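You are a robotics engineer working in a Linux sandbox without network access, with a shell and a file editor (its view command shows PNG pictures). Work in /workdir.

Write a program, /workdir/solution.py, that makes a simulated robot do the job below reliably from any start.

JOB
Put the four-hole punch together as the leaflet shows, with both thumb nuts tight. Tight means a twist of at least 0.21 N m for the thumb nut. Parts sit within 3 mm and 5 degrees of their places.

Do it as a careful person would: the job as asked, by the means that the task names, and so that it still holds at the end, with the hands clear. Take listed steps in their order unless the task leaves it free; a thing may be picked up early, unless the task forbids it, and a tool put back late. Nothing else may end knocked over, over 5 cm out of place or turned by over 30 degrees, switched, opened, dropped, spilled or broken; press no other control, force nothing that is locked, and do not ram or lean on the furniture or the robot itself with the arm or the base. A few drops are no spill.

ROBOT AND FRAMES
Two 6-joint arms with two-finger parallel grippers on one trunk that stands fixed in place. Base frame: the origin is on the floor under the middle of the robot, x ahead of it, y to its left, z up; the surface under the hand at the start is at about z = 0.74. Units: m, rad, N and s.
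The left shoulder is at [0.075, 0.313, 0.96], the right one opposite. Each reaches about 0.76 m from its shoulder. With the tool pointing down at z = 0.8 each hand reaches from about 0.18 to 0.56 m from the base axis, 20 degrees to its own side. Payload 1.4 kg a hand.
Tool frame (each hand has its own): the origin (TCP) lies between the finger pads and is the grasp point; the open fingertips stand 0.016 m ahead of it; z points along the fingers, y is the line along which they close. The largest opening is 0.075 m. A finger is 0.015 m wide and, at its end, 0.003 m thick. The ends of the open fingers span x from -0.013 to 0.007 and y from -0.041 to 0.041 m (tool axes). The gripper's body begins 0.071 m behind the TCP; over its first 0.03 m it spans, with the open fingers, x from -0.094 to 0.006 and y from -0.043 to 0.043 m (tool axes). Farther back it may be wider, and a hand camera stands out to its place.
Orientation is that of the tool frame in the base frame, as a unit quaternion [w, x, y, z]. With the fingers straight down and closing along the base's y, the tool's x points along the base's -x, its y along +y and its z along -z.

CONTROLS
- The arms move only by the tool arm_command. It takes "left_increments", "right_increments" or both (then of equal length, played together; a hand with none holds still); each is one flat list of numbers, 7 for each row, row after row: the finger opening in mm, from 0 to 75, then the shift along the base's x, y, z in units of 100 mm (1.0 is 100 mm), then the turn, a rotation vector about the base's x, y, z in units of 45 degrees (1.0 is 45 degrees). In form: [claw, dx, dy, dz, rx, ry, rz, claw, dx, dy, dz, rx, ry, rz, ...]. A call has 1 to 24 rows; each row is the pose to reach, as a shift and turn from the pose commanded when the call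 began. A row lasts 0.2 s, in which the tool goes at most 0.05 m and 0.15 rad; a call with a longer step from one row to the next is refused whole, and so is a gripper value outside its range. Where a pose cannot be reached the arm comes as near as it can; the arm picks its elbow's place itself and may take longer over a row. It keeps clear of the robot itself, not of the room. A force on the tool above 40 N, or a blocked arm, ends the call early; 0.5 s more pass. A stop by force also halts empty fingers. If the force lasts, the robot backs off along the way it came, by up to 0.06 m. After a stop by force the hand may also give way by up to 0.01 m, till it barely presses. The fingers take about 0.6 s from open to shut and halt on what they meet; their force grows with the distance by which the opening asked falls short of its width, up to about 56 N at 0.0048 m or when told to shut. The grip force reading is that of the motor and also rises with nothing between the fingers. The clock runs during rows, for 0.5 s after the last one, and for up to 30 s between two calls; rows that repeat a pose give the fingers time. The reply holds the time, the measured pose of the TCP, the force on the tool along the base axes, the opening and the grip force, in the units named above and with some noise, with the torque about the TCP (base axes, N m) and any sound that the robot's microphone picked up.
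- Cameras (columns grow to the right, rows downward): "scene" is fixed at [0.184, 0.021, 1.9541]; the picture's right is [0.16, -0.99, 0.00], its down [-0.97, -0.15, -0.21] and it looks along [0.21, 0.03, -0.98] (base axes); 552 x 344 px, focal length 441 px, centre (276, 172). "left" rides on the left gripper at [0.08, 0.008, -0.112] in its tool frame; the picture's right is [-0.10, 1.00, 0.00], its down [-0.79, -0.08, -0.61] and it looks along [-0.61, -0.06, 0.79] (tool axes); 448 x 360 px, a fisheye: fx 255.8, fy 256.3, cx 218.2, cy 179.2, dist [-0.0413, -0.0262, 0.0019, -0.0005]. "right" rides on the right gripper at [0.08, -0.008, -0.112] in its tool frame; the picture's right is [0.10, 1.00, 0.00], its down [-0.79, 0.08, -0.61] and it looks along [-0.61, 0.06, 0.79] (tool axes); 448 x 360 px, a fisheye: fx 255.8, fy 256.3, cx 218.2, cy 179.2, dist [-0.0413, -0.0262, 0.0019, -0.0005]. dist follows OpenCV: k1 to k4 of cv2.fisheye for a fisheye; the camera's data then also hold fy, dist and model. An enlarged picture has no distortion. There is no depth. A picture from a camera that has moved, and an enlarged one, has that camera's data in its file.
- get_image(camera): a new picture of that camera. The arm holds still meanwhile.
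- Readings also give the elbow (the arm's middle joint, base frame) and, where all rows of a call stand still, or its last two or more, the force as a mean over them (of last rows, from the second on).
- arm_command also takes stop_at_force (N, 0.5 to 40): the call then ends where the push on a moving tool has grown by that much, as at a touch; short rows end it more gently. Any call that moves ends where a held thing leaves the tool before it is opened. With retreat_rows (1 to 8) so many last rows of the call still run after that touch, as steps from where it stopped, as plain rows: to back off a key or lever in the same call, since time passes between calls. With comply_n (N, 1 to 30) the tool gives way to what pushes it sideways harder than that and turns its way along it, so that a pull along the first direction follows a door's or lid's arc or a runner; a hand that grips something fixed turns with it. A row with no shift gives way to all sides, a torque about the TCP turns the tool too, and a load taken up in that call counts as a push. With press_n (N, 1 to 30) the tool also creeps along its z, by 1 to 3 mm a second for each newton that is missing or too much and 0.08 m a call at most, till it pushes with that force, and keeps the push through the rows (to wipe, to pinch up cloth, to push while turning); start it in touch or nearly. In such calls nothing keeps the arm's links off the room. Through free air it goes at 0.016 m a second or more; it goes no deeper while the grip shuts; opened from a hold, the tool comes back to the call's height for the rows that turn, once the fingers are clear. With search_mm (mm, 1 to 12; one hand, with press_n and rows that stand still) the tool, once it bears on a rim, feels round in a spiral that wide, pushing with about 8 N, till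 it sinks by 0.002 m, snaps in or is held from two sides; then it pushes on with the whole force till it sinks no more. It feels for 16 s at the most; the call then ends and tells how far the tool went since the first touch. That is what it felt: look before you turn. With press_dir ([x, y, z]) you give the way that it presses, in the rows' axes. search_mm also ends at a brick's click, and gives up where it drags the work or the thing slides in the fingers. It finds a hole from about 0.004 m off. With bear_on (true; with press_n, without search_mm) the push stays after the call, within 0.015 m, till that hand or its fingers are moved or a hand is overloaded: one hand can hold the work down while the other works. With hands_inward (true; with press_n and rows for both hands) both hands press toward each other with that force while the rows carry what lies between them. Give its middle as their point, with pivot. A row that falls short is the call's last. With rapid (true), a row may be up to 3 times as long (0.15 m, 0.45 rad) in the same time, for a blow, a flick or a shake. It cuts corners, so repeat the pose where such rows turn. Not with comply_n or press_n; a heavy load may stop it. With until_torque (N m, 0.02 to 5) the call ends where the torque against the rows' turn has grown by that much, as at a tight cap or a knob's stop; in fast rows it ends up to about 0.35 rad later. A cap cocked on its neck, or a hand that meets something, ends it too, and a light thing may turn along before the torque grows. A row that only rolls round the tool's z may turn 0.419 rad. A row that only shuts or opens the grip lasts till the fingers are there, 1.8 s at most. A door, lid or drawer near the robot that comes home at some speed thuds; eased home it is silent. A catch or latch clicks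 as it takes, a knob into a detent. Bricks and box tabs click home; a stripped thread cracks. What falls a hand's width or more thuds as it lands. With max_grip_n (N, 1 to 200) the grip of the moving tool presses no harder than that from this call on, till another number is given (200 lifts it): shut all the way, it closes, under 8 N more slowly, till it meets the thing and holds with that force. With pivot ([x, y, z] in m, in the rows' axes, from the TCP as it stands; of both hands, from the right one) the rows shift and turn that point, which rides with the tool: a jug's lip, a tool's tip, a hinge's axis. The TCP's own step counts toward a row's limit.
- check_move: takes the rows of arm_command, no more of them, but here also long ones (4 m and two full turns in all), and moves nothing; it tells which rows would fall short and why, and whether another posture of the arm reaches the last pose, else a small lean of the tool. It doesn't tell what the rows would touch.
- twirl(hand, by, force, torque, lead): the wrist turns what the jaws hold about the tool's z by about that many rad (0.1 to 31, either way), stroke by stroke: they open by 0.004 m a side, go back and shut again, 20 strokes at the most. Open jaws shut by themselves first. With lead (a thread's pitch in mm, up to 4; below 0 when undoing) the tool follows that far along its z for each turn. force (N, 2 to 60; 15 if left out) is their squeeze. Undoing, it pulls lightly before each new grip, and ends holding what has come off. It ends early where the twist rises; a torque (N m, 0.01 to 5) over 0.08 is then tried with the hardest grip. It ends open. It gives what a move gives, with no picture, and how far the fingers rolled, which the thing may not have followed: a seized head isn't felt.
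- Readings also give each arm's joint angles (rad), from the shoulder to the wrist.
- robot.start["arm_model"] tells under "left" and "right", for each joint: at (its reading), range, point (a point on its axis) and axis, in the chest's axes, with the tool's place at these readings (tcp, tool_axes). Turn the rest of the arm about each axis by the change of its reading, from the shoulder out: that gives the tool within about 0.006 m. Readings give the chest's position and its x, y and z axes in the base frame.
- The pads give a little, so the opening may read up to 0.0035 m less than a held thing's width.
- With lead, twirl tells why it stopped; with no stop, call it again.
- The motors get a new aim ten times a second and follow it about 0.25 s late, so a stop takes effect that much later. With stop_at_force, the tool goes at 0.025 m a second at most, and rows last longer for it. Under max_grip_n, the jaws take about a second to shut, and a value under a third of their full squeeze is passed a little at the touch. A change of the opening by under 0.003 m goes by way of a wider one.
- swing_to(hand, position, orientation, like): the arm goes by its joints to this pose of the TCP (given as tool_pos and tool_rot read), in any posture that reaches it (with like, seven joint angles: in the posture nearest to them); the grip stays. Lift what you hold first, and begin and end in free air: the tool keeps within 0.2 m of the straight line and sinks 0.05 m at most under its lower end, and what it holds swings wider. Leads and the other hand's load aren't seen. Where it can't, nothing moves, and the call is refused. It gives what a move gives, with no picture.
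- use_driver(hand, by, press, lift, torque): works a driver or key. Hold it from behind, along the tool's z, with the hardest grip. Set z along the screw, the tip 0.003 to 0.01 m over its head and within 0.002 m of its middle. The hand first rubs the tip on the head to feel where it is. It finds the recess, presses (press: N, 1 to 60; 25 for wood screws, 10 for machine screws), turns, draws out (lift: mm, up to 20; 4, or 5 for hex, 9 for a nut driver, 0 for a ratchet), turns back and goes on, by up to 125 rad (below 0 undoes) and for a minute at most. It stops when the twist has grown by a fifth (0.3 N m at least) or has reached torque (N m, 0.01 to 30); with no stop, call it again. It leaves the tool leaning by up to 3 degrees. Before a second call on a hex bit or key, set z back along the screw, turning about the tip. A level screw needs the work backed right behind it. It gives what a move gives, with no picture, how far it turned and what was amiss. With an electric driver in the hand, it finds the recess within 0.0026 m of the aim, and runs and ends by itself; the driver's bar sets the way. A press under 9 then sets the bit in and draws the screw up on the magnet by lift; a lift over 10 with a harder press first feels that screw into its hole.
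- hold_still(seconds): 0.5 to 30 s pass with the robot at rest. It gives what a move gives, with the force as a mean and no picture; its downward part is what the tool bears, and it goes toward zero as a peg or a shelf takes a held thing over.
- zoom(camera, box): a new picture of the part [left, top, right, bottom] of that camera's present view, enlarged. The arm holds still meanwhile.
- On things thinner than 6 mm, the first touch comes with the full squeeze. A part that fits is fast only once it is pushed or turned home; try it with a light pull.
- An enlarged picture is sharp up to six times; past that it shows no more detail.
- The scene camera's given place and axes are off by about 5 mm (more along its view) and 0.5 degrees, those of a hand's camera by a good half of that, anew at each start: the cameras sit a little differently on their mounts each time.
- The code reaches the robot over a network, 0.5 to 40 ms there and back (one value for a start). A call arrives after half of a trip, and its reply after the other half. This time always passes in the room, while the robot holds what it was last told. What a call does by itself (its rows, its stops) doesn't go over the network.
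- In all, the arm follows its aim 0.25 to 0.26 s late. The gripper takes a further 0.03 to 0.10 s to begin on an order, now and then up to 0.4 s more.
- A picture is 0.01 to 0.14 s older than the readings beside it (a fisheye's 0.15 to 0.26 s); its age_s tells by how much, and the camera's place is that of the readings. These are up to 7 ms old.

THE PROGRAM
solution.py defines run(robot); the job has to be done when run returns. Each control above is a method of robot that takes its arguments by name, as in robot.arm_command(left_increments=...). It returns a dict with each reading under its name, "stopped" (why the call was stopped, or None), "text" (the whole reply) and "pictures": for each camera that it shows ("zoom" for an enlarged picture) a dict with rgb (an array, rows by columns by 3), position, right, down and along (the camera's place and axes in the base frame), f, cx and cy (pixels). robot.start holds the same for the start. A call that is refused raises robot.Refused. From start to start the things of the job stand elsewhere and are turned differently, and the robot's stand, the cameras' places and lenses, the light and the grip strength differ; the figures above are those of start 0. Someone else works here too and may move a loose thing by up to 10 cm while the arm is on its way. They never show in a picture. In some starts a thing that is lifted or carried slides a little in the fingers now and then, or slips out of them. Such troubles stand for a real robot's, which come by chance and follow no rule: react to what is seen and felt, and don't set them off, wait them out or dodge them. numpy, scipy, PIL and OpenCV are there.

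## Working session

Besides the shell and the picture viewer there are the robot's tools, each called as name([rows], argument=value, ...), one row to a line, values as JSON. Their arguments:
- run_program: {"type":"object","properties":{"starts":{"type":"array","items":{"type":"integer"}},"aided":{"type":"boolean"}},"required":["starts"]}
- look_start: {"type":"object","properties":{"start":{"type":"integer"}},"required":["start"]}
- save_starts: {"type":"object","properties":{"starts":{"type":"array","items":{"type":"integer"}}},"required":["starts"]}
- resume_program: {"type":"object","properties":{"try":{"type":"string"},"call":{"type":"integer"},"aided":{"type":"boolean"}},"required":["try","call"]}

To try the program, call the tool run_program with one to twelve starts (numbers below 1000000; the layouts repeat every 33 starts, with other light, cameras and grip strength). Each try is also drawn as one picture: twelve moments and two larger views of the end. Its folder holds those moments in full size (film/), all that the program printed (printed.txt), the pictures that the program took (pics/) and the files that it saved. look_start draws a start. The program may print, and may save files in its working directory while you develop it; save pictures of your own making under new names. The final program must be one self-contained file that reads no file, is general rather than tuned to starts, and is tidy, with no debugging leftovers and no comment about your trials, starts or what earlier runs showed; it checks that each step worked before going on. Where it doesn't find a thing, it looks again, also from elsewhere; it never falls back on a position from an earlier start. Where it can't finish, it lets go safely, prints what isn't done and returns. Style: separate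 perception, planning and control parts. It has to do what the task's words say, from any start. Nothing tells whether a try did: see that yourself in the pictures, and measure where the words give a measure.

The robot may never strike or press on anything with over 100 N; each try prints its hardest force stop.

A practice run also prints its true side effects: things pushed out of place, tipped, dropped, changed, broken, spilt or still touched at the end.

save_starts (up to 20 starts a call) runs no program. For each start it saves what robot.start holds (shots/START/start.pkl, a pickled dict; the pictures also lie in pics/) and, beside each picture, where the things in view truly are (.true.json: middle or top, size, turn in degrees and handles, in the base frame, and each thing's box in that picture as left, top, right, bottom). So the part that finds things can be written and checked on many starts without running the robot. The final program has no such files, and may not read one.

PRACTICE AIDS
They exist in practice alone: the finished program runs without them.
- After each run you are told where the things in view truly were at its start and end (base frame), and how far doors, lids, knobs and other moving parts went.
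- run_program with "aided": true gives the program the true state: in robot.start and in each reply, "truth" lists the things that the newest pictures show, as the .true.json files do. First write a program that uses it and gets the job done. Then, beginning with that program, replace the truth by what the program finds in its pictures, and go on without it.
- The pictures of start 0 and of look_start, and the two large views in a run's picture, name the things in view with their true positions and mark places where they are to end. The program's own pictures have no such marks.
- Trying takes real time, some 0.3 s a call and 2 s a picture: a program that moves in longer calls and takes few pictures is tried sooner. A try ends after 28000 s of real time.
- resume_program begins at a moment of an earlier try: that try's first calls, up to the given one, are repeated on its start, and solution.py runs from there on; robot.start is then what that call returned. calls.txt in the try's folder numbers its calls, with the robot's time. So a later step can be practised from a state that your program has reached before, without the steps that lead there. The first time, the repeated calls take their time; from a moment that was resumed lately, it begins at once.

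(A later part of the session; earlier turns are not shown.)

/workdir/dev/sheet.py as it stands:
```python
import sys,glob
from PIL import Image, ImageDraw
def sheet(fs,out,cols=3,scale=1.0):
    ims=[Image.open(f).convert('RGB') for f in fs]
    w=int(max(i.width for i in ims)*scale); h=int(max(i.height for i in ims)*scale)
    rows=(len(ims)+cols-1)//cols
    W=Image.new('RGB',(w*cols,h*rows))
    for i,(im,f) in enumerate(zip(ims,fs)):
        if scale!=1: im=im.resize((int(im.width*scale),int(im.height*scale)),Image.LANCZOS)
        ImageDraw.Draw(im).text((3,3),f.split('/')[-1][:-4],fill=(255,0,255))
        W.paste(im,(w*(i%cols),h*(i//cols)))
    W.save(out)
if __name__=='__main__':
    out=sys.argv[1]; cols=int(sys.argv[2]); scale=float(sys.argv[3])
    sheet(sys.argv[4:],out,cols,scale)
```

run_program(starts=[8])

```text
start 8: the program ran to its end; ended at 47 s after 59 calls; force stops 0; side effects: none; picture: runs/004_start8/film.png
truly, at the start (base frame, m): punch base middle [0.537, -0.041, 0.773], turned 101.0 degrees; punch die middle [0.401, 0.008, 0.748], turned -18.0 degrees; return spring middle [0.367, -0.041, 0.753], turned 36.0 degrees; punch pin middle [0.69, -0.366, 0.764], turned 124.0 degrees; punch die middle [0.364, 0.11, 0.748], turned -180.0 degrees; return spring middle [0.768, 0.29, 0.753], turned 84.0 degrees; punch pin middle [0.478, -0.516, 0.764], turned -108.0 degrees; punch die middle [0.329, -0.001, 0.748], turned -21.0 degrees; return spring middle [0.403, 0.38, 0.753], turned -179.0 degrees; punch pin middle [0.638, -0.161, 0.764], turned -115.0 degrees; punch die middle [0.324, 0.266, 0.748], turned -8.0 degrees; return spring middle [0.661, 0.296, 0.753], turned -8.0 degrees; punch pin middle [0.734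, -0.299, 0.764], turned 15.0 degrees; spacer collar middle [0.427, 0.245, 0.746], turned 2.0 degrees; spacer collar middle [0.491, 0.436, 0.746], turned -162.0 degrees; paper bed middle [0.48, 0.188, 0.749], turned 0.0 degrees
truly, at the end (base frame, m): punch base middle [0.537, -0.041, 0.773], turned 101.0 degrees; punch die middle [0.401, 0.008, 0.748], turned -18.0 degrees; return spring middle [0.367, -0.041, 0.753], turned 36.0 degrees; punch pin middle [0.69, -0.366, 0.764], turned 124.0 degrees; punch die middle [0.364, 0.11, 0.748], turned -180.0 degrees; return spring middle [0.768, 0.29, 0.753], turned 84.0 degrees; punch pin middle [0.478, -0.516, 0.764], turned -108.0 degrees; punch die middle [0.329, -0.001, 0.748], turned -21.0 degrees; return spring middle [0.403, 0.38, 0.753], turned -179.0 degrees; punch pin middle [0.638, -0.161, 0.764], turned -115.0 degrees; punch die middle [0.324, 0.266, 0.748], turned -8.0 degrees; return spring middle [0.661, 0.296, 0.753], turned -8.0 degrees; punch pin middle [0.734, -0.299, 0.764], turned 15.0 degrees; spacer collar middle [0.427, 0.245, 0.746], turned 2.0 degrees; spacer collar middle [0.491, 0.436, 0.746], turned -162.0 degrees; paper bed middle [0.48, 0.188, 0.749], turned 0.0 degrees
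 []
30.7 real 0.28 cmd [ 0.5   -0.148  0.86 ] err mm [-5.3 -0.9 -2.8] deg [ 0.    0.23 -0.34] F [-3.5 -0.7 -0.2] None []
31.4 real 0.30 cmd [ 0.5  -0.15  0.86] err mm [-5.7 -0.9 -3.3] deg [ 0.    0.23 -0.23] F [ 1.5 -0.2 -1.1] None []
32.1 real 0.28 cmd [ 0.5   -0.15   0.862] err mm [-5.5 -0.9 -5. ] deg [ 0.    0.23 -0.34] F [0.8 0.3 0.2] None []
32.9 real 0.57 cmd [ 0.5   -0.15   0.864] err mm [-5.8 -1.2 -5.2] deg [-0.11  0.34 -0.34] F [-7.2 -1.  -0.5] None []
33.6 real 0.35 cmd [ 0.5   -0.15   0.866] err mm [-4.7 -0.4 -3.8] deg [ 0.11 -0.11 -0.23] F [ 3.3  1.6 -0.3] None []
34.3 real 0.35 cmd [ 0.5   -0.15   0.868] err mm [-5.5 -0.6 -4.8] deg [ 0.    0.23 -0.23] F [-1.  -0.1 -1.3] None []
35.0 real 0.34 cmd [ 0.5  -0.15  0.87] err mm [-4.5 -0.3 -3.6] deg [ 0.11 -0.11 -0.23] F [ 1.8  0.8 -0.6] None []
35.8 real 0.30 cmd [ 0.5   -0.15   0.872] err mm [-4.7 -0.2 -3.3] deg [ 0.    0.   -0.23] F [-4.2 -1.  -0.8] None []
36.5 real 0.27 cmd [ 0.5   -0.15   0.874] err mm [-4.4  0.1 -3.5] deg [ 0.11 -0.11 -0.23] F [ 6.   1.4 -0.2] None []
37.2 real 0.30 cmd [ 0.5   -0.15   0.876] err mm [-5.2 -0.6 -5.6] deg [ 0.    0.11 -0.23] F [ 0.1 -0.6 -0.4] None []
38.0 real 0.50 cmd [ 0.5   -0.15   0.874] err mm [-5.  -0.8 -3.8] deg [ 0.    0.11 -0.23] F [ 0.8 -0.7  0.2] None []
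38.7 real 0.32 cmd [ 0.5   -0.15   0.872] err mm [-5.8 -0.7 -2.6] deg [ 0.    0.11 -0.23] F [ 2.1  0.2 -0.9] None []
39.4 real 0.40 cmd [ 0.5  -0.15  0.87] err mm [-5.8 -0.7 -2. ] deg [ 0.    0.11 -0.23] F [ 0.4  0.  -0.6] None []
40.1 real 0.35 cmd [ 0.5   -0.15   0.868] err mm [-5.5 -0.4 -0.4] deg [ 0.    0.   -0.23] F [-3.1 -1.3 -0.3] None []
40.9 real 0.33 cmd [ 0.5   -0.15   0.866] err mm [-4.7 -0.5  0.1] deg [ 0.11 -0.23 -0.23] F [ 0.1 -0.3  0.6] None []
41.6 real 0.30 cmd [ 0.5   -0.15   0.864] err mm [-6.  -0.4 -1.1] deg [ 0.    0.11 -0.11] F [-6.1 -1.8 -1.4] None []
42.3 real 0.37 cmd [ 0.5   -0.15   0.862] err mm [-4.9 -0.7  1.4] deg [ 0.11 -0.11 -0.23] F [-0.5 -0.3  0.7] None []
43.0 real 0.63 cmd [ 0.5  -0.15  0.86] err mm [-3.6 -0.5  2. ] deg [ 0.23 -0.46 -0.23] F [0.7 0.5 0.2] None []
[-0.0037 -0.0005  0.0019]
{'stopped': None, 'text': 'right hand would fall short: row 1 (row 1: joint 4 at its end (1 is at the shoulder); short by 0.284 m and 0.0 rad; no clear posture reaches the last pose from here)', 'right hand would fall short': 'row 1 (row 1: joint 4 at its end (1 is at the shoulder); short by 0.284 m and 0.0 rad; no clear posture reaches the last pose from here)', 'pictures': {}}
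```

```bash
cd /workdir; d=$(ls -d runs/* | tail -1); echo $d; cat $d/printed.txt | cut -c1-260 | grep -v '^ *\[' | grep -v '^ *$' | grep -v '^ *\.\.\.' | head -130; ls $d/pics
```

```text
runs/004_start8
2.6 real 1.15 cmd [ 0.45 -0.15  0.95] err mm [0.8 0.8 4.3] deg [ 0.34 -0.46  0.34] F [6.7 2.2 1.6] None []
time: 2.6
left_tool_pos: [0.2721, 0.4543, 0.9609]
left_tool_rot: [0.0, -0.001, 1.0, 0.007]
left_wrist_force: [-0.4, 0.6, -1.0]
left_moment: [-0.01, -0.01, 0.01]
left_gripper_width: 0.0751
left_gripper_force: 0.1
left_joint angles: [-0.536, 0.098, 0.0, 1.798, 1.237, 1.581, -0.536]
left_elbow: [0.1008, 0.3225, 1.2261]
right_tool_pos: [0.4508, -0.1492, 0.9543]
right_tool_rot: [0.004, -0.003, 1.0, 0.003]
right_wrist_force: [6.7, 2.2, 1.6]
right_moment: [-0.03, 0.04, -0.02]
right_gripper_width: 0.075
right_gripper_force: 0.0
right_joint angles: [0.333, 0.81, 0.0, 0.792, 1.531, 1.566, 0.326]
right_elbow: [0.2602, -0.2336, 1.1438]
right joints allow a turn about the tool's z of: [1.745, -0.175]
chest position: [0.0001, -0.0, 0.9601]
chest axes: [[1.0, 0.0, 0.0], [0.0, 1.0, 0.0], [0.0, 0.0, 1.0]]
dict_keys(['stopped', 'text', 'time', 'left_tool_pos', 'left_tool_rot', 'left_wrist_force', 'left_moment', 'left_gripper_width', 'left_gripper_force', 'left_joint angles', 'left_elbow', 'right_tool_pos', 'right_tool_rot', 'right_wrist_force', 'right_moment', '
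3.7 real 0.64 cmd [ 0.5  -0.15  0.86] err mm [-0.8  2.6  5.7] deg [0.11 0.   0.  ] F [-7.2 -2.  -0.8] None []
0.8590624332427979 taken dict_keys(['stopped', 'text', 'taken', 'pictures'])
0.6979584693908691 2.82 times; it has an f, cx and cy of its own {'position': array([ 0.4198, -0.1551,  0.9774]), 'right': array([-0.0987,  0.9952,  0.0013]), 'down': array([0.7848, 0.077 , 0.6149]), 'along': array([ 0.6118,  0.0617, -0.7886]), 'f': 721.6, 'cx
5.7 real 0.96 cmd [ 0.5  -0.15  0.86] err mm [-0.5  2.8 -0.1] deg [0.   0.34 0.11] F [ 0.3 -0.5 -0.4] None []
7.5 real 0.94 cmd [ 0.5  -0.15  0.86] err mm [-0.7  2.8 -1.2] deg [0.   0.23 0.11] F [ 0.2  0.2 -0.7] None []
8.2 real 0.36 cmd [ 0.502 -0.15   0.86 ] err mm [0.3 2.6 1.6] deg [ 0.11 -0.34  0.11] F [-2.8 -1.1 -0.6] None []
8.9 real 0.45 cmd [ 0.504 -0.15   0.86 ] err mm [-0.3  2.5  2.4] deg [ 0.23 -0.34  0.  ] F [-0.8  0.1 -0.8] None []
9.7 real 0.43 cmd [ 0.506 -0.15   0.86 ] err mm [0.4 2.3 2.8] deg [ 0.23 -0.57  0.  ] F [-0.9  0.6  0.2] None []
10.6 real 0.56 cmd [ 0.508 -0.15   0.86 ] err mm [0.6 2.  3.6] deg [ 0.34 -0.34 -0.23] F [-2.8 -1.4 -0.5] None []
11.5 real 0.59 cmd [ 0.51 -0.15  0.86] err mm [0.2 1.4 2.7] deg [ 0.23 -0.34 -0.11] F [ 2.7  2.3 -1. ] None []
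12.2 real 0.58 cmd [ 0.512 -0.15   0.86 ] err mm [-1.4 -0.1  1.3] deg [ 0.11 -0.23 -0.11] F [-2.2 -0.3  0.4] None []
13.0 real 0.56 cmd [ 0.514 -0.15   0.86 ] err mm [-3.3 -0.6 -0.7] deg [ 0.11 -0.23 -0.23] F [-1.5 -0.6 -0.3] None []
13.7 real 0.45 cmd [ 0.516 -0.15   0.86 ] err mm [-5.1 -0.4 -0.6] deg [ 0.11 -0.34 -0.23] F [-0.1  1.2  0. ] None []
14.4 real 0.43 cmd [ 0.514 -0.15   0.86 ] err mm [-2.3  0.6  1.1] deg [ 0.34 -1.03 -0.23] F [3.8 1.3 0.2] None []
15.1 real 0.37 cmd [ 0.512 -0.15   0.86 ] err mm [-5.9 -1.2 -4.3] deg [ 0.    0.11 -0.11] F [-1.   1.1 -0.1] None []
15.9 real 0.42 cmd [ 0.51 -0.15  0.86] err mm [-5.4 -1.3 -5. ] deg [ 0.    0.11 -0.11] F [ 4.3  2.  -0.6] None []
16.6 real 0.41 cmd [ 0.508 -0.15   0.86 ] err mm [-5.  -1.8 -4.7] deg [ 0.    0.11 -0.11] F [7.  2.  0.9] None []
17.3 real 0.60 cmd [ 0.506 -0.15   0.86 ] err mm [-4.4 -0.9 -3.9] deg [0.   0.11 0.  ] F [ 8.2  2.3 -0.1] None []
18.0 real 0.40 cmd [ 0.504 -0.15   0.86 ] err mm [-4.8 -2.2 -3.5] deg [0.   0.23 0.  ] F [ 6.4  2.2 -0.1] None []
18.8 real 0.34 cmd [ 0.502 -0.15   0.86 ] err mm [-5.3 -2.4 -3.3] deg [0.   0.34 0.  ] F [2.  0.5 0. ] None []
19.5 real 0.28 cmd [ 0.5  -0.15  0.86] err mm [-4.7 -2.2 -3.7] deg [0.   0.34 0.  ] F [ 1.7  0.7 -0.6] None []
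20.2 real 0.38 cmd [ 0.5   -0.148  0.86 ] err mm [-5.1 -3.  -3.9] deg [-0.11  0.34  0.  ] F [ 1.3 -0.1  0.4] None []
20.9 real 0.34 cmd [ 0.5   -0.146  0.86 ] err mm [-5.9 -2.5 -3.6] deg [-0.11  0.34  0.  ] F [ 1.  -0.6  0.3] None []
21.7 real 0.30 cmd [ 0.5   -0.144  0.86 ] err mm [-5.  -3.1 -2.8] deg [0.   0.11 0.  ] F [-1.5 -0.8  0.3] None []
22.4 real 0.56 cmd [ 0.5   -0.142  0.86 ] err mm [-4.2 -2.6 -1.2] deg [ 0.11 -0.23  0.  ] F [-1.1  0.6 -0.3] None []
23.2 real 0.44 cmd [ 0.5  -0.14  0.86] err mm [-4.1 -2.4  0.5] deg [ 0.23 -0.34  0.  ] F [-8.  -2.3 -0.6] None []
23.9 real 0.31 cmd [ 0.5   -0.138  0.86 ] err mm [-2.3 -1.8  1. ] deg [ 0.34 -0.57  0.  ] F [-2.4 -0.4 -0.2] None []
24.7 real 0.31 cmd [ 0.5   -0.136  0.86 ] err mm [-2.5 -1.8  1.7] deg [ 0.34 -0.57  0.  ] F [3.6 0.8 0.2] None []
25.4 real 0.32 cmd [ 0.5   -0.134  0.86 ] err mm [-3.  -3.1  1.2] deg [ 0.34 -0.46  0.  ] F [-1.7 -1.6  0.1] None []
26.1 real 0.38 cmd [ 0.5   -0.136  0.86 ] err mm [-2.3 -1.7  1.6] deg [ 0.34 -0.57 -0.11] F [4.7 1.8 0.9] None []
26.8 real 0.41 cmd [ 0.5   -0.138  0.86 ] err mm [-4.2 -2.1 -1. ] deg [ 0.11 -0.11 -0.23] F [-6.6 -1.7 -0.4] None []
27.6 real 0.59 cmd [ 0.5  -0.14  0.86] err mm [-4.9 -0.6 -1.7] deg [ 0.11  0.   -0.23] F [-1.3 -0.8 -0.6] None []
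28.4 real 0.48 cmd [ 0.5   -0.142  0.86 ] err mm [-5.   0.  -2.8] deg [ 0.    0.11 -0.23] F [6.9 2.3 0.8] None []
29.1 real 0.29 cmd [ 0.5   -0.144  0.86 ] err mm [-5.6 -0.3 -3.6] deg [ 0.    0.34 -0.23] F [1.6 0.9 0.2] None []
29.9 real 0.35 cmd [ 0.5   -0.146  0.86 ] err mm [-6.2 -0.4 -2.8] deg [-0.11  0.46 -0.34] F [-6.6 -1.5 -0.8] None []
30.7 real 0.28 cmd [ 0.5   -0.148  0.86 ] err mm [-5.3 -0.9 -2.8] deg [ 0.    0.23 -0.34] F [-3.5 -0.7 -0.2] None []
31.4 real 0.30 cmd [ 0.5  -0.15  0.86] err mm [-5.7 -0.9 -3.3] deg [ 0.    0.23 -0.23] F [ 1.5 -0.2 -1.1] None []
32.1 real 0.28 cmd [ 0.5   -0.15   0.862] err mm [-5.5 -0.9 -5. ] deg [ 0.    0.23 -0.34] F [0.8 0.3 0.2] None []
32.9 real 0.57 cmd [ 0.5   -0.15   0.864] err mm [-5.8 -1.2 -5.2] deg [-0.11  0.34 -0.34] F [-7.2 -1.  -0.5] None []
33.6 real 0.35 cmd [ 0.5   -0.15   0.866] err mm [-4.7 -0.4 -3.8] deg [ 0.11 -0.11 -0.23] F [ 3.3  1.6 -0.3] None []
34.3 real 0.35 cmd [ 0.5   -0.15   0.868] err mm [-5.5 -0.6 -4.8] deg [ 0.    0.23 -0.23] F [-1.  -0.1 -1.3] None []
35.0 real 0.34 cmd [ 0.5  -0.15  0.87] err mm [-4.5 -0.3 -3.6] deg [ 0.11 -0.11 -0.23] F [ 1.8  0.8 -0.6] None []
35.8 real 0.30 cmd [ 0.5   -0.15   0.872] err mm [-4.7 -0.2 -3.3] deg [ 0.    0.   -0.23] F [-4.2 -1.  -0.8] None []
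36.5 real 0.27 cmd [ 0.5   -0.15   0.874] err mm [-4.4  0.1 -3.5] deg [ 0.11 -0.11 -0.23] F [ 6.   1.4 -0.2] None []
37.2 real 0.30 cmd [ 0.5   -0.15   0.876] err mm [-5.2 -0.6 -5.6] deg [ 0.    0.11 -0.23] F [ 0.1 -0.6 -0.4] None []
38.0 real 0.50 cmd [ 0.5   -0.15   0.874] err mm [-5.  -0.8 -3.8] deg [ 0.    0.11 -0.23] F [ 0.8 -0.7  0.2] None []
38.7 real 0.32 cmd [ 0.5   -0.15   0.872] err mm [-5.8 -0.7 -2.6] deg [ 0.    0.11 -0.23] F [ 2.1  0.2 -0.9] None []
39.4 real 0.40 cmd [ 0.5  -0.15  0.87] err mm [-5.8 -0.7 -2. ] deg [ 0.    0.11 -0.23] F [ 0.4  0.  -0.6] None []
40.1 real 0.35 cmd [ 0.5   -0.15   0.868] err mm [-5.5 -0.4 -0.4] deg [ 0.    0.   -0.23] F [-3.1 -1.3 -0.3] None []
40.9 real 0.33 cmd [ 0.5   -0.15   0.866] err mm [-4.7 -0.5  0.1] deg [ 0.11 -0.23 -0.23] F [ 0.1 -0.3  0.6] None []
41.6 real 0.30 cmd [ 0.5   -0.15   0.864] err mm [-6.  -0.4 -1.1] deg [ 0.    0.11 -0.11] F [-6.1 -1.8 -1.4] None []
42.3 real 0.37 cmd [ 0.5   -0.15   0.862] err mm [-4.9 -0.7  1.4] deg [ 0.11 -0.11 -0.23] F [-0.5 -0.3  0.7] None []
43.0 real 0.63 cmd [ 0.5  -0.15  0.86] err mm [-3.6 -0.5  2. ] deg [ 0.23 -0.46 -0.23] F [0.7 0.5 0.2] None []
{'stopped': None, 'text': 'right hand would fall short: row 1 (row 1: joint 4 at its end (1 is at the shoulder); short by 0.284 m and 0.0 rad; no clear posture reaches the last pose from here)', 'right hand would fall short': 'row 1 (row 1: joint 4 at its end 
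000_left.json
000_left.png
000_right.json
000_right.png
000_scene.json
000_scene.png
003_right.json
003_right.png
004_zoom.json
004_zoom.png
007_right.json
007_right.png
008_zoom.json
008_zoom.png
010_zoom.json
010_zoom.png
```

```bash
cd /workdir; python3 dev/sheet.py /tmp/a.png 3 1.2 runs/004_start8/pics/{003_right,004_zoom,007_right,008_zoom,010_zoom}.png; cat runs/004_start8/pics/{003_right,004_zoom,008_zoom}.json
```

```text
{"position": [0.4197, -0.1552, 0.9774], "right": [-0.0985, 0.9952, 0.001], "down": [0.785, 0.0771, 0.6147], "along": [0.6117, 0.0613, -0.7887], "f": 255.8, "cx": 218.2, "cy": 179.2, "fy": 256.3, "dist": [-0.0413, -0.0262, 0.0019, -0.0005], "model": "fisheye", "age_s": 0.217}{"position": [0.4198, -0.1551, 0.9774], "right": [-0.0987, 0.9952, 0.0013], "down": [0.7848, 0.077, 0.6149], "along": [0.6118, 0.0617, -0.7886], "f": 721.6, "cx": 205.2, "cy": 221.3, "age_s": 0.213}{"position": [0.4203, -0.1552, 0.9719], "right": [-0.101, 0.9948, -0.0006], "down": [0.7888, 0.0805, 0.6093], "along": [0.6062, 0.0611, -0.793], "f": 1527.6, "cx": 188.2, "cy": 218.9, "age_s": 0.218}
```

View /tmp/a.png

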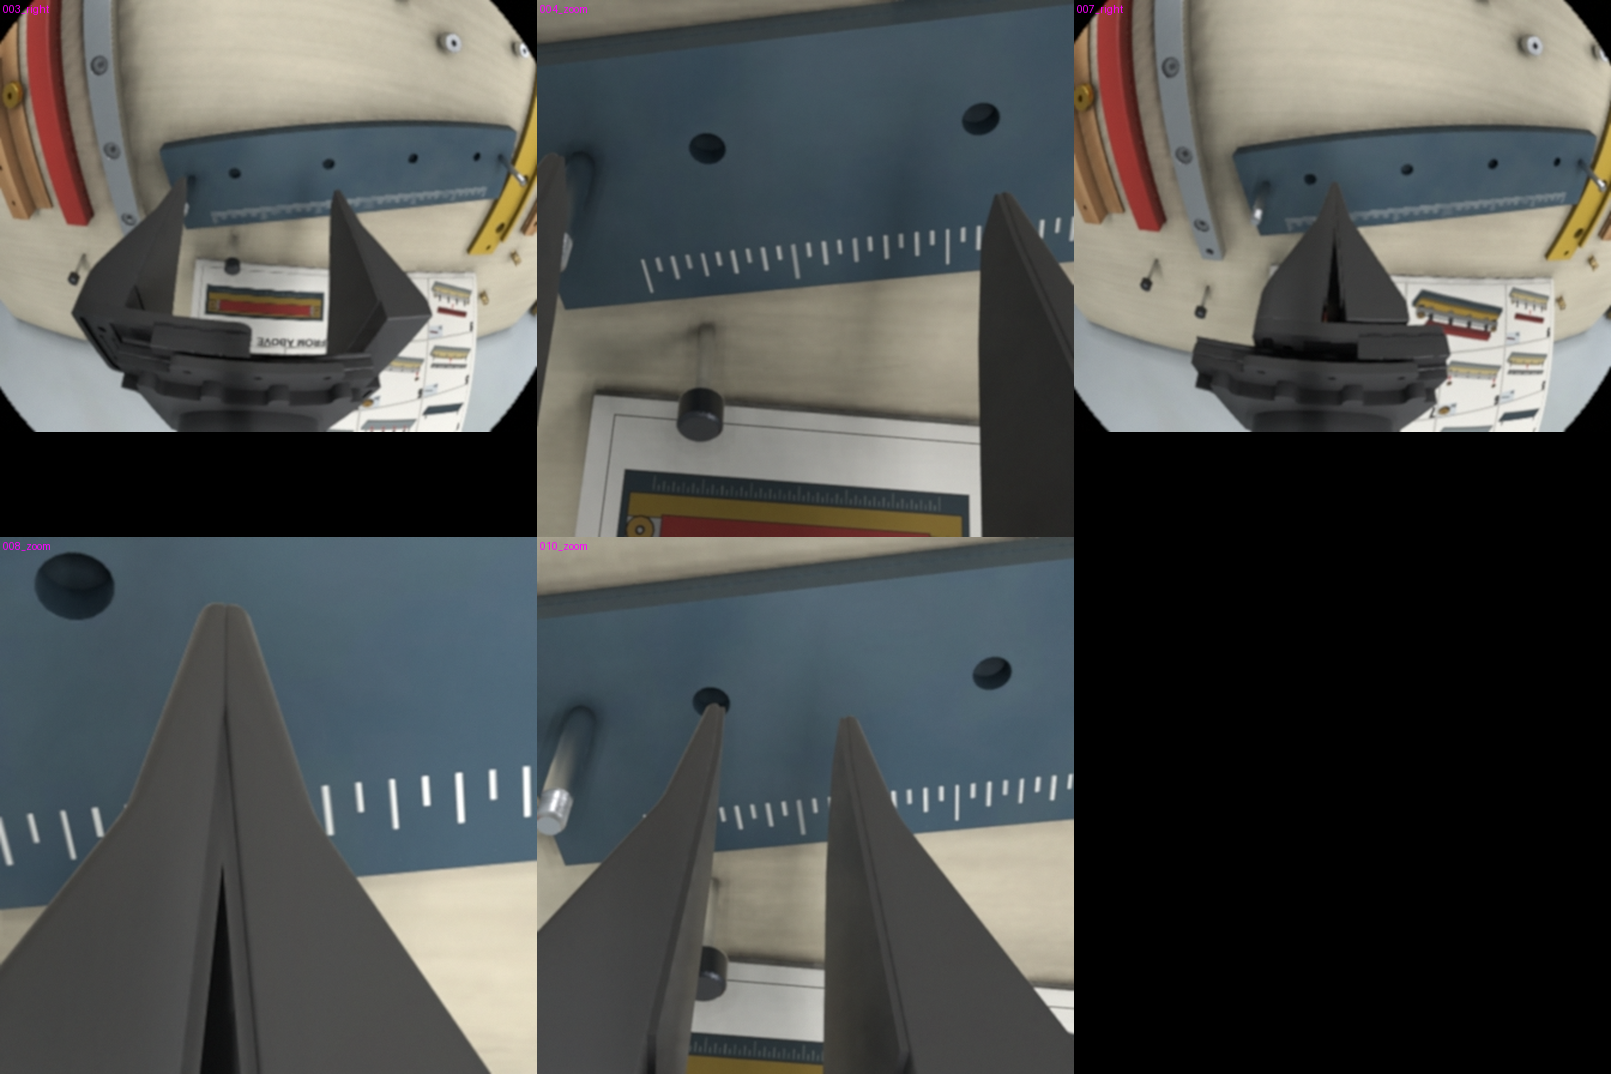

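```bash
cd /workdir; cat > dev/kin.py <<'E'
import numpy as np
from scipy.spatial.transform import Rotation as Rot
def rotv(w):
    w=np.asarray(w,float); a=np.linalg.norm(w)
    if a<1e-12: return np.eye(3)
    k=w/a; K=np.array([[0,-k[2],k[1]],[k[2],0,-k[0]],[-k[1],k[0],0]])
    return np.eye(3)+np.sin(a)*K+(1-np.cos(a))*K@K
def logR(R): return Rot.from_matrix(R).as_rotvec()
def q2R(q): return Rot.from_quat([q[1],q[2],q[3],q[0]]).as_matrix()
J=[0,1,3,4,5,6]
class Kin:
    def __init__(s,m,chest=(0,0,0.96)):
        s.at=np.array(m['at'])[J]; s.rng=np.array(m['range'])[J]
        s.pt=np.array(m['point'])[J]+chest; s.ax=np.array(m['axis'])[J]; s.ax/=np.linalg.norm(s.ax,axis=1)[:,None]
        s.tcp=np.array(m['tcp'])+chest; A=np.array(m['tool_axes']).T; u,_,v=np.linalg.svd(A); s.R0=u@v
    def fk(s,q,full=False):
        R=np.eye(3); t=np.zeros(3); P=[];A=[]
        for i in range(6):
            P.append(R@s.pt[i]+t); A.append(R@s.ax[i])
            Q=rotv(s.ax[i]*(q[i]-s.at[i])); t=R@(s.pt[i]-Q@s.pt[i])+t; R=R@Q
        p=R@s.tcp+t; Rt=R@s.R0
        if full:
            P=np.array(P);A=np.array(A)
            return p,Rt,np.vstack([np.cross(A,p-P).T,A.T]),P,A
        return p,Rt
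    def ik(s,p,R,q0,it=30):
        q=np.array(q0,float)
        for _ in range(it):
            a,B,Jm,_,_=s.fk(q,True); e=np.r_[p-a,logR(R@B.T)]
            if np.abs(e).max()<1e-7: break
            d=np.linalg.solve(Jm.T@Jm+1e-6*np.eye(6),Jm.T@e); q+=d*min(1,0.4/np.abs(d).max())
        return q
E
cat > solution.py <<'E'
import numpy as np, json, time,sys,pickle
sys.path.insert(0,'/workdir/dev')
from kin import *
np.set_printoptions(precision=1,suppress=True,linewidth=200)
DOWN=np.diag([-1.,1,-1])
class Arm:
    def __init__(s,robot,h):
        s.r=robot;s.h=h;s.k=Kin(robot.start['arm_model'][h]);s.read(robot.start);s.cp=s.p.copy();s.cR=s.R.copy();s.g=75
    def read(s,r):
        s.last=r;s.p=np.array(r[s.h+'_tool_pos']);s.R=q2R(r[s.h+'_tool_rot']);s.q=np.array(r[s.h+'_joint angles'])[J];s.F=np.array(r[s.h+'_wrist_force'])
    def show(s):
        qc=s.k.ik(s.cp,s.cR,s.q)
        print('%.2f'%s.last['time'],'err',(s.p-s.cp)*1e3,'qerr mrad',(s.q-qc)*1e3,'F',s.F,'fk',(s.k.fk(s.q)[0]-s.p)*1e3)
    def go(s,p,R=None,g=None,v=0.04,hold=0,**kw):
        R=s.cR if R is None else R; s.g=s.g if g is None else g
        d=np.array(p)-s.cp; w=Rot.from_matrix(R@s.cR.T).as_rotvec()
        n=max(1,int(np.ceil(max(np.linalg.norm(d)/v,np.linalg.norm(w)/0.14))))
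        rows=[]
        for i in list(range(1,n+1))+[n]*hold: rows+=[s.g,*(d*i/n*10),*(w*i/n/(np.pi/4))]
        r=s.r.arm_command(**{s.h+'_increments':[float(x) for x in rows]},**kw)
        s.cp=np.array(p,float);s.cR=R;s.read(r);s.show()
        return r
    def hold(s,n):
        for i in range(n): s.read(s.r.hold_still(seconds=0.5)); s.show()
def run(robot):
    import os; print(os.getcwd())
    a=Arm(robot,'right')
    a.go([0.42,-0.15,0.95],DOWN); a.hold(3)
    a.go([0.42,-0.15,0.83]); 
    for i in range(14):
        p=robot.get_image(camera='right')['pictures']['right']; print(p['position']*1e3); time.sleep(0.04)
    a.hold(4)
    print('x+10');a.go(a.cp+[0.01,0,0]);a.hold(4)
    print('same');a.go(a.cp);a.hold(2)
    print('x-10');a.go(a.cp+[-0.01,0,0]);a.hold(4)
    print('y+3');a.go(a.cp+[0,0.003,0]);a.hold(4)
    print('z-20 slow');a.go(a.cp+[0,0,-0.02],v=0.002);a.hold(4)
E
```

```text
(no output)
```

run_program(starts=[8])

```text
start 8: the program ran to its end; ended at 36 s after 46 calls; force stops 0; side effects: none; picture: runs/005_start8/film.png
truly, at the start (base frame, m): punch base middle [0.537, -0.041, 0.773], turned 101.0 degrees; punch die middle [0.401, 0.008, 0.748], turned -18.0 degrees; return spring middle [0.367, -0.041, 0.753], turned 36.0 degrees; punch pin middle [0.69, -0.366, 0.764], turned 124.0 degrees; punch die middle [0.364, 0.11, 0.748], turned -180.0 degrees; return spring middle [0.768, 0.29, 0.753], turned 84.0 degrees; punch pin middle [0.478, -0.516, 0.764], turned -108.0 degrees; punch die middle [0.329, -0.001, 0.748], turned -21.0 degrees; return spring middle [0.403, 0.38, 0.753], turned -179.0 degrees; punch pin middle [0.638, -0.161, 0.764], turned -115.0 degrees; punch die middle [0.324, 0.266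, 0.748], turned -8.0 degrees; return spring middle [0.661, 0.296, 0.753], turned -8.0 degrees; punch pin middle [0.734, -0.299, 0.764], turned 15.0 degrees; spacer collar middle [0.427, 0.245, 0.746], turned 2.0 degrees; spacer collar middle [0.491, 0.436, 0.746], turned -162.0 degrees; paper bed middle [0.48, 0.188, 0.749], turned 0.0 degrees
truly, at the end (base frame, m): punch base middle [0.537, -0.041, 0.773], turned 101.0 degrees; punch die middle [0.401, 0.008, 0.748], turned -18.0 degrees; return spring middle [0.367, -0.041, 0.753], turned 36.0 degrees; punch pin middle [0.69, -0.366, 0.764], turned 124.0 degrees; punch die middle [0.364, 0.11, 0.748], turned -180.0 degrees; return spring middle [0.768, 0.29, 0.753], turned 84.0 degrees; punch pin middle [0.478, -0.516, 0.764], turned -108.0 degrees; punch die middle [0.329, -0.001, 0.748], turned -21.0 degrees; return spring middle [0.403, 0.38, 0.753], turned -179.0 degrees; punch pin middle [0.638, -0.161, 0.764], turned -115.0 degrees; punch die middle [0.324, 0.266, 0.748], turned -8.0 degrees; return spring middle [0.661, 0.296, 0.753], turned -8.0 degrees; punch pin middle [0.734, -0.299, 0.764], turned 15.0 degrees; spacer collar middle [0.427, 0.245, 0.746], turned 2.0 degrees; spacer collar middle [0.491, 0.436, 0.746], turned -162.0 degrees; paper bed middle [0.48, 0.188, 0.749], turned 0.0 degrees
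 [0.1 0.7 0.8] fk [-0.5  0.4  0.1]
x+10
12.50 err [0.2 3.7 2.2] qerr mrad [ 6.5 -2.2 -6.2  2.9 -3.8  5.6] F [-0.4  0.6  0.6] fk [0.1 0.1 0.1]
13.50 err [0.2 3.8 2.6] qerr mrad [ 6.5 -2.2 -6.2  2.9 -3.8  5.6] F [-1.2 -1.   1.2] fk [ 0.1  0.  -0.3]
14.60 err [0.3 3.8 2.6] qerr mrad [ 6.5 -2.2 -6.2  2.9 -3.8  5.6] F [ 0.  -1.4 -0.2] fk [-0.   0.  -0.3]
15.60 err [0.3 3.8 2.6] qerr mrad [ 6.5 -2.2 -6.2  2.9 -3.8  5.6] F [-1.5  0.2 -0.1] fk [-0.   0.  -0.3]
16.60 err [0.3 3.8 2.6] qerr mrad [ 6.5 -2.2 -6.2  2.9 -3.8  5.6] F [-1.   0.1  0.5] fk [-0.   0.  -0.3]
same
17.30 err [0.3 3.7 2.6] qerr mrad [ 6.5 -2.2 -6.2  2.9 -3.8  5.6] F [-0.4  0.8 -0.5] fk [-0.   0.1 -0.3]
18.40 err [0.3 3.7 2.5] qerr mrad [ 6.5 -2.2 -6.2  2.9 -3.8  5.6] F [-0.4  0.1 -0.2] fk [-0.   0.1 -0.2]
19.40 err [0.4 3.7 2.5] qerr mrad [ 6.5 -2.2 -6.2  2.9 -3.8  5.6] F [-1.4  0.4 -1. ] fk [-0.1  0.1 -0.2]
x-10
20.10 err [-1.6  0.8 -2.3] qerr mrad [ 2.6 11.1 -8.8  8.1 -3.8 -1.4] F [ 4.2  1.  -1.1] fk [0.5 0.5 0.3]
21.10 err [-1.8  0.4 -2.6] qerr mrad [ 0.6 13.1 -8.8  9.1 -3.8 -1.4] F [ 0.7  0.1 -0.7] fk [ 0.5  0.  -0.1]
22.10 err [-1.8  0.4 -2.6] qerr mrad [ 2.6 13.1 -8.8  9.1 -3.8 -1.4] F [ 1.6  0.3 -0.4] fk [ 0.2  0.7 -0.1]
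23.20 err [-1.8  0.4 -2.6] qerr mrad [ 2.6 13.1 -8.8  9.1 -3.8 -1.4] F [ 0.9 -0.5 -0.1] fk [ 0.2  0.7 -0.1]
24.20 err [-1.8  0.4 -2.6] qerr mrad [ 2.6 13.1 -8.8  9.1 -3.8 -1.4] F [0.5 0.9 0.4] fk [ 0.2  0.7 -0.1]
y+3
24.90 err [-1.9 -1.2 -2.4] qerr mrad [-0.9  9.1 -1.8  6.1 -3.8 -3.9] F [ 0.4  0.8 -0.2] fk [-0.1  0.6 -0.3]
25.90 err [-1.9 -1.2 -2.4] qerr mrad [-0.9  9.1 -1.8  6.1 -3.8 -3.9] F [ 0.8  0.8 -1.2] fk [-0.1  0.6 -0.3]
26.90 err [-1.9 -1.1 -2.3] qerr mrad [-0.9  9.1 -1.8  6.1 -3.8 -3.9] F [ 0.  -0.8 -0.7] fk [-0.1  0.5 -0.4]
28.00 err [-1.8 -1.1 -2.3] qerr mrad [-0.9  9.1 -1.8  6.1 -3.8 -3.9] F [ 0.8 -0.6 -0.2] fk [-0.2  0.5 -0.4]
29.00 err [-1.8 -1.1 -2.3] qerr mrad [-0.9  9.1 -1.8  6.1 -3.8 -3.9] F [ 0.5 -0.5  0.1] fk [-0.2  0.5 -0.4]
z-20 slow
31.70 err [0.9 0.  3. ] qerr mrad [-1.9 -6.2 -2.   4.6 -3.8 -3.9] F [ 0.4 -0.3  0.9] fk [-0.4 -0.1 -0.1]
32.70 err [0.9 0.  3. ] qerr mrad [-1.9 -6.2 -2.   4.6 -3.8 -3.9] F [-0.3  0.   0.2] fk [-0.4 -0.1 -0.1]
33.70 err [0.8 0.  3. ] qerr mrad [-1.9 -6.2 -2.   4.6 -3.8 -3.9] F [ 0.3 -0.4  0.8] fk [-0.3 -0.1 -0.1]
34.80 err [0.8 0.  3. ] qerr mrad [-1.9 -6.2 -2.   4.6 -3.8 -3.9] F [0.1 0.3 0.3] fk [-0.3 -0.1 -0.1]
35.80 err [ 0.8 -0.1  2.9] qerr mrad [-1.9 -6.2 -2.   4.6 -3.8 -3.9] F [ 0.5 -0.2  0.6] fk [-0.3  0.   0. ]
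```

```bash
cd /workdir; d=$(ls -d runs/* | tail -1); echo $d; head -40 $d/printed.txt
```

```text
runs/005_start8
/workdir/runs/005_start8
2.60 err [0.4 0.2 3.6] qerr mrad [ -1.4   0.6 -13.6  11.5  -4.8  -4.4] F [4.  1.6 1. ] fk [-0.3 -0.1 -0.4]
3.70 err [0.  0.7 3.4] qerr mrad [  0.6   0.6 -13.6  11.5  -3.8  -4.4] F [-1.1 -0.3 -0.5] fk [-0.1 -0.  -0.2]
4.70 err [0.  0.7 3.4] qerr mrad [  0.6   0.6 -13.6  11.5  -3.8  -4.4] F [-0.5 -0.8 -0.3] fk [-0.1 -0.  -0.2]
5.70 err [0.  0.7 3.4] qerr mrad [  0.6   0.6 -13.6  11.5  -3.8  -4.4] F [-0.9 -0.3  1.1] fk [-0.1 -0.  -0.2]
6.80 err [1.8 2.4 4.3] qerr mrad [  2.6  -0.9 -18.8  15.1  -3.8   0.6] F [-1.9 -1.3  0.7] fk [0.  0.1 0.4]
[ 341.5 -155.8  945.6]
[ 341.3 -155.5  945.7]
[ 341.3 -155.6  945.6]
[ 341.4 -155.8  945.6]
[ 341.4 -155.9  945.6]
[ 341.4 -155.9  945.6]
[ 341.4 -155.9  945.6]
[ 341.4 -155.9  945.6]
[ 341.4 -156.   945.6]
[ 341.4 -156.   945.6]
[ 341.4 -156.   945.6]
[ 341.4 -156.   945.6]
[ 341.4 -156.   945.6]
[ 341.4 -156.   945.6]
8.80 err [1.5 2.6 4.3] qerr mrad [  4.6  -0.9 -16.8  15.1  -3.8   0.6] F [-0.1  0.2 -0.5] fk [-0.6  0.4 -0. ]
9.80 err [1.5 2.6 4.2] qerr mrad [  4.6  -0.9 -16.8  15.1  -3.8   0.6] F [ 0.  -0.4  1.1] fk [-0.6  0.4  0.1]
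10.80 err [1.5 2.6 4.2] qerr mrad [  4.6  -0.9 -16.8  15.1  -3.8   0.6] F [-0.1 -0.1  0.5] fk [-0.6  0.4  0.1]
11.80 err [1.4 2.6 4.2] qerr mrad [  4.6  -0.9 -16.8  15.1  -3.8   0.6] F [0.1 0.7 0.8] fk [-0.5  0.4  0.1]
x+10
12.50 err [0.2 3.7 2.2] qerr mrad [ 6.5 -2.2 -6.2  2.9 -3.8  5.6] F [-0.4  0.6  0.6] fk [0.1 0.1 0.1]
13.50 err [0.2 3.8 2.6] qerr mrad [ 6.5 -2.2 -6.2  2.9 -3.8  5.6] F [-1.2 -1.   1.2] fk [ 0.1  0.  -0.3]
14.60 err [0.3 3.8 2.6] qerr mrad [ 6.5 -2.2 -6.2  2.9 -3.8  5.6] F [ 0.  -1.4 -0.2] fk [-0.   0.  -0.3]
15.60 err [0.3 3.8 2.6] qerr mrad [ 6.5 -2.2 -6.2  2.9 -3.8  5.6] F [-1.5  0.2 -0.1] fk [-0.   0.  -0.3]
16.60 err [0.3 3.8 2.6] qerr mrad [ 6.5 -2.2 -6.2  2.9 -3.8  5.6] F [-1.   0.1  0.5] fk [-0.   0.  -0.3]
same
17.30 err [0.3 3.7 2.6] qerr mrad [ 6.5 -2.2 -6.2  2.9 -3.8  5.6] F [-0.4  0.8 -0.5] fk [-0.   0.1 -0.3]
18.40 err [0.3 3.7 2.5] qerr mrad [ 6.5 -2.2 -6.2  2.9 -3.8  5.6] F [-0.4  0.1 -0.2] fk [-0.   0.1 -0.2]
19.40 err [0.4 3.7 2.5] qerr mrad [ 6.5 -2.2 -6.2  2.9 -3.8  5.6] F [-1.4  0.4 -1. ] fk [-0.1  0.1 -0.2]
x-10
20.10 err [-1.6  0.8 -2.3] qerr mrad [ 2.6 11.1 -8.8  8.1 -3.8 -1.4] F [ 4.2  1.  -1.1] fk [0.5 0.5 0.3]
21.10 err [-1.8  0.4 -2.6] qerr mrad [ 0.6 13.1 -8.8  9.1 -3.8 -1.4] F [ 0.7  0.1 -0.7] fk [ 0.5  0.  -0.1]
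22.10 err [-1.8  0.4 -2.6] qerr mrad [ 2.6 13.1 -8.8  9.1 -3.8 -1.4] F [ 1.6  0.3 -0.4] fk [ 0.2  0.7 -0.1]
23.20 err [-1.8  0.4 -2.6] qerr mrad [ 2.6 13.1 -8.8  9.1 -3.8 -1.4] F [ 0.9 -0.5 -0.1] fk [ 0.2  0.7 -0.1]
24.20 err [-1.8  0.4 -2.6] qerr mrad [ 2.6 13.1 -8.8  9.1 -3.8 -1.4] F [0.5 0.9 0.4] fk [ 0.2  0.7 -0.1]
```

```bash
cd /workdir; cat > solution.py <<'E'
import numpy as np, json, time,sys,pickle
sys.path.insert(0,'/workdir/dev')
from kin import *
np.set_printoptions(precision=1,suppress=True,linewidth=200)
DOWN=np.diag([-1.,1,-1])
LOG=[]
class Arm:
    def __init__(s,robot,h):
        s.r=robot;s.h=h;s.k=Kin(robot.start['arm_model'][h]);s.read(robot.start);s.cp=s.p.copy();s.cR=s.R.copy();s.g=75
    def read(s,r):
        s.last=r;s.p=np.array(r[s.h+'_tool_pos']);s.R=q2R(r[s.h+'_tool_rot']);s.q=np.array(r[s.h+'_joint angles'])[J];s.F=np.array(r[s.h+'_wrist_force'])
    def show(s,tag=''):
        qc=s.k.ik(s.cp,s.cR,s.q)
        LOG.append((tag,s.last['time'],qc,s.q,s.p,s.R,s.cp,s.cR,s.F))
    def go(s,p,R=None,g=None,v=0.04,hold=0,tag='',**kw):
        R=s.cR if R is None else R; s.g=s.g if g is None else g
        d=np.array(p)-s.cp; w=Rot.from_matrix(R@s.cR.T).as_rotvec()
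        n=max(1,int(np.ceil(max(np.linalg.norm(d)/v,np.linalg.norm(w)/0.14))))
        rows=[]
        for i in list(range(1,n+1))+[n]*hold: rows+=[s.g,*(d*i/n*10),*(w*i/n/(np.pi/4))]
        r=s.r.arm_command(**{s.h+'_increments':[float(x) for x in rows]},**kw)
        s.cp=np.array(p,float);s.cR=R;s.read(r);s.show(tag)
        return r
def run(robot):
    a=Arm(robot,'right')
    a.go([0.42,-0.15,0.85],DOWN)
    q=a.k.ik(a.cp,a.cR,a.q)
    for j in range(6):
        st=0.002 if j<3 else 0.004
        for sg,n in((1,12),(-1,24),(1,12)):
            for i in range(n):
                q[j]+=sg*st
                a.go(*a.k.fk(q),tag=j)
    pickle.dump((robot.start['arm_model'],LOG),open('log.pkl','wb'))
E
```

```text
(no output)
```

run_program(starts=[8])

```text
start 8: the program ran to its end; ended at 213 s after 289 calls; force stops 0; side effects: none; picture: runs/006_start8/film.png
truly, at the start (base frame, m): punch base middle [0.537, -0.041, 0.773], turned 101.0 degrees; punch die middle [0.401, 0.008, 0.748], turned -18.0 degrees; return spring middle [0.367, -0.041, 0.753], turned 36.0 degrees; punch pin middle [0.69, -0.366, 0.764], turned 124.0 degrees; punch die middle [0.364, 0.11, 0.748], turned -180.0 degrees; return spring middle [0.768, 0.29, 0.753], turned 84.0 degrees; punch pin middle [0.478, -0.516, 0.764], turned -108.0 degrees; punch die middle [0.329, -0.001, 0.748], turned -21.0 degrees; return spring middle [0.403, 0.38, 0.753], turned -179.0 degrees; punch pin middle [0.638, -0.161, 0.764], turned -115.0 degrees; punch die middle [0.324, 0.266, 0.748], turned -8.0 degrees; return spring middle [0.661, 0.296, 0.753], turned -8.0 degrees; punch pin middle [0.734, -0.299, 0.764], turned 15.0 degrees; spacer collar middle [0.427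, 0.245, 0.746], turned 2.0 degrees; spacer collar middle [0.491, 0.436, 0.746], turned -162.0 degrees; paper bed middle [0.48, 0.188, 0.749], turned 0.0 degrees
truly, at the end (base frame, m): punch base middle [0.537, -0.041, 0.773], turned 101.0 degrees; punch die middle [0.401, 0.008, 0.748], turned -18.0 degrees; return spring middle [0.367, -0.041, 0.753], turned 36.0 degrees; punch pin middle [0.69, -0.366, 0.764], turned 124.0 degrees; punch die middle [0.364, 0.11, 0.748], turned -180.0 degrees; return spring middle [0.768, 0.29, 0.753], turned 84.0 degrees; punch pin middle [0.478, -0.516, 0.764], turned -108.0 degrees; punch die middle [0.329, -0.001, 0.748], turned -21.0 degrees; return spring middle [0.403, 0.38, 0.753], turned -179.0 degrees; punch pin middle [0.638, -0.161, 0.764], turned -115.0 degrees; punch die middle [0.324, 0.266, 0.748], turned -8.0 degrees; return spring middle [0.661, 0.296, 0.753], turned -8.0 degrees; punch pin middle [0.734, -0.299, 0.764], turned 15.0 degrees; spacer collar middle [0.427, 0.245, 0.746], turned 2.0 degrees; spacer collar middle [0.491, 0.436, 0.746], turned -162.0 degrees; paper bed middle [0.48, 0.188, 0.749], turned 0.0 degrees
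```

```bash
cd /workdir; d=$(ls -d runs/* | tail -1); cat > dev/plot.py <<'E'
import numpy as np,cv2
COL=[(200,0,0),(0,150,0),(0,0,220),(180,0,180),(0,160,160),(120,120,0),(0,0,0)]
def panel(series,w=520,h=260,title='',dots=True):
    im=np.full((h,w,3),255,np.uint8)
    xs=np.concatenate([np.asarray(s[0],float) for s in series]); ys=np.concatenate([np.asarray(s[1],float) for s in series])
    x0,x1,y0,y1=xs.min(),xs.max()+1e-9,ys.min(),ys.max()+1e-9
    f=lambda x,y:(int(45+(x-x0)/(x1-x0)*(w-55)),int(h-20-(y-y0)/(y1-y0)*(h-40)))
    for v in np.linspace(y0,y1,5): cv2.line(im,f(x0,v),f(x1,v),(225,225,225)); cv2.putText(im,'%.3g'%v,(0,f(x0,v)[1]),0,0.35,(0,0,0))
    for v in np.linspace(x0,x1,5): cv2.putText(im,'%.3g'%v,(f(v,y0)[0]-12,h-5),0,0.35,(0,0,0))
    if y0<0<y1: cv2.line(im,f(x0,0),f(x1,0),(150,150,150))
    for i,s in enumerate(series):
        P=[f(x,y) for x,y in zip(s[0],s[1])]
        if len(s)<3 or s[2]!='.':
            for a,b in zip(P,P[1:]): cv2.line(im,a,b,COL[i%7],1,cv2.LINE_AA)
        if dots:
            for a in P: cv2.circle(im,a,2,COL[i%7],-1)
    cv2.putText(im,title,(50,12),0,0.45,(0,0,0)); return im
def grid(ps,cols,out):
    while len(ps)%cols: ps.append(np.full_like(ps[0],255))
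    cv2.imwrite(out,np.vstack([np.hstack(ps[i:i+cols]) for i in range(0,len(ps),cols)])[:,:,::-1])
E
python3 - $d <<'E'
import sys,pickle; sys.path.insert(0,'dev')
from kin import *; from plot import *
m,L=pickle.load(open(sys.argv[1]+'/log.pkl','rb')); k=Kin(m['right'])
def ref(q,p,R):
    a,B,Jm,_,_=k.fk(q,True); W=np.r_[[1/1e-4]*3,[1/8e-4]*3]
    A=np.vstack([Jm*W[:,None],np.eye(6)/7e-4]); b=np.r_[np.r_[p-a,logR(R@B.T)]*W,np.zeros(6)]
    return q+np.linalg.lstsq(A,b,rcond=None)[0]
ps=[]
q0=L[0][2]
for j in range(6):
    S=[l for l in L if l[0]==j]
    qc=np.array([l[2] for l in S])-q0; q=np.array([ref(l[3],l[4],l[5]) for l in S])-q0
    ps.append(panel([(np.arange(len(S)),q[:,i]*1e3) for i in range(6)]+[(np.arange(len(S)),qc[:,j]*1e3)],title=f'joint {j}'))
grid(ps,3,'/tmp/a.png')
E
```

```text
(no output)
```

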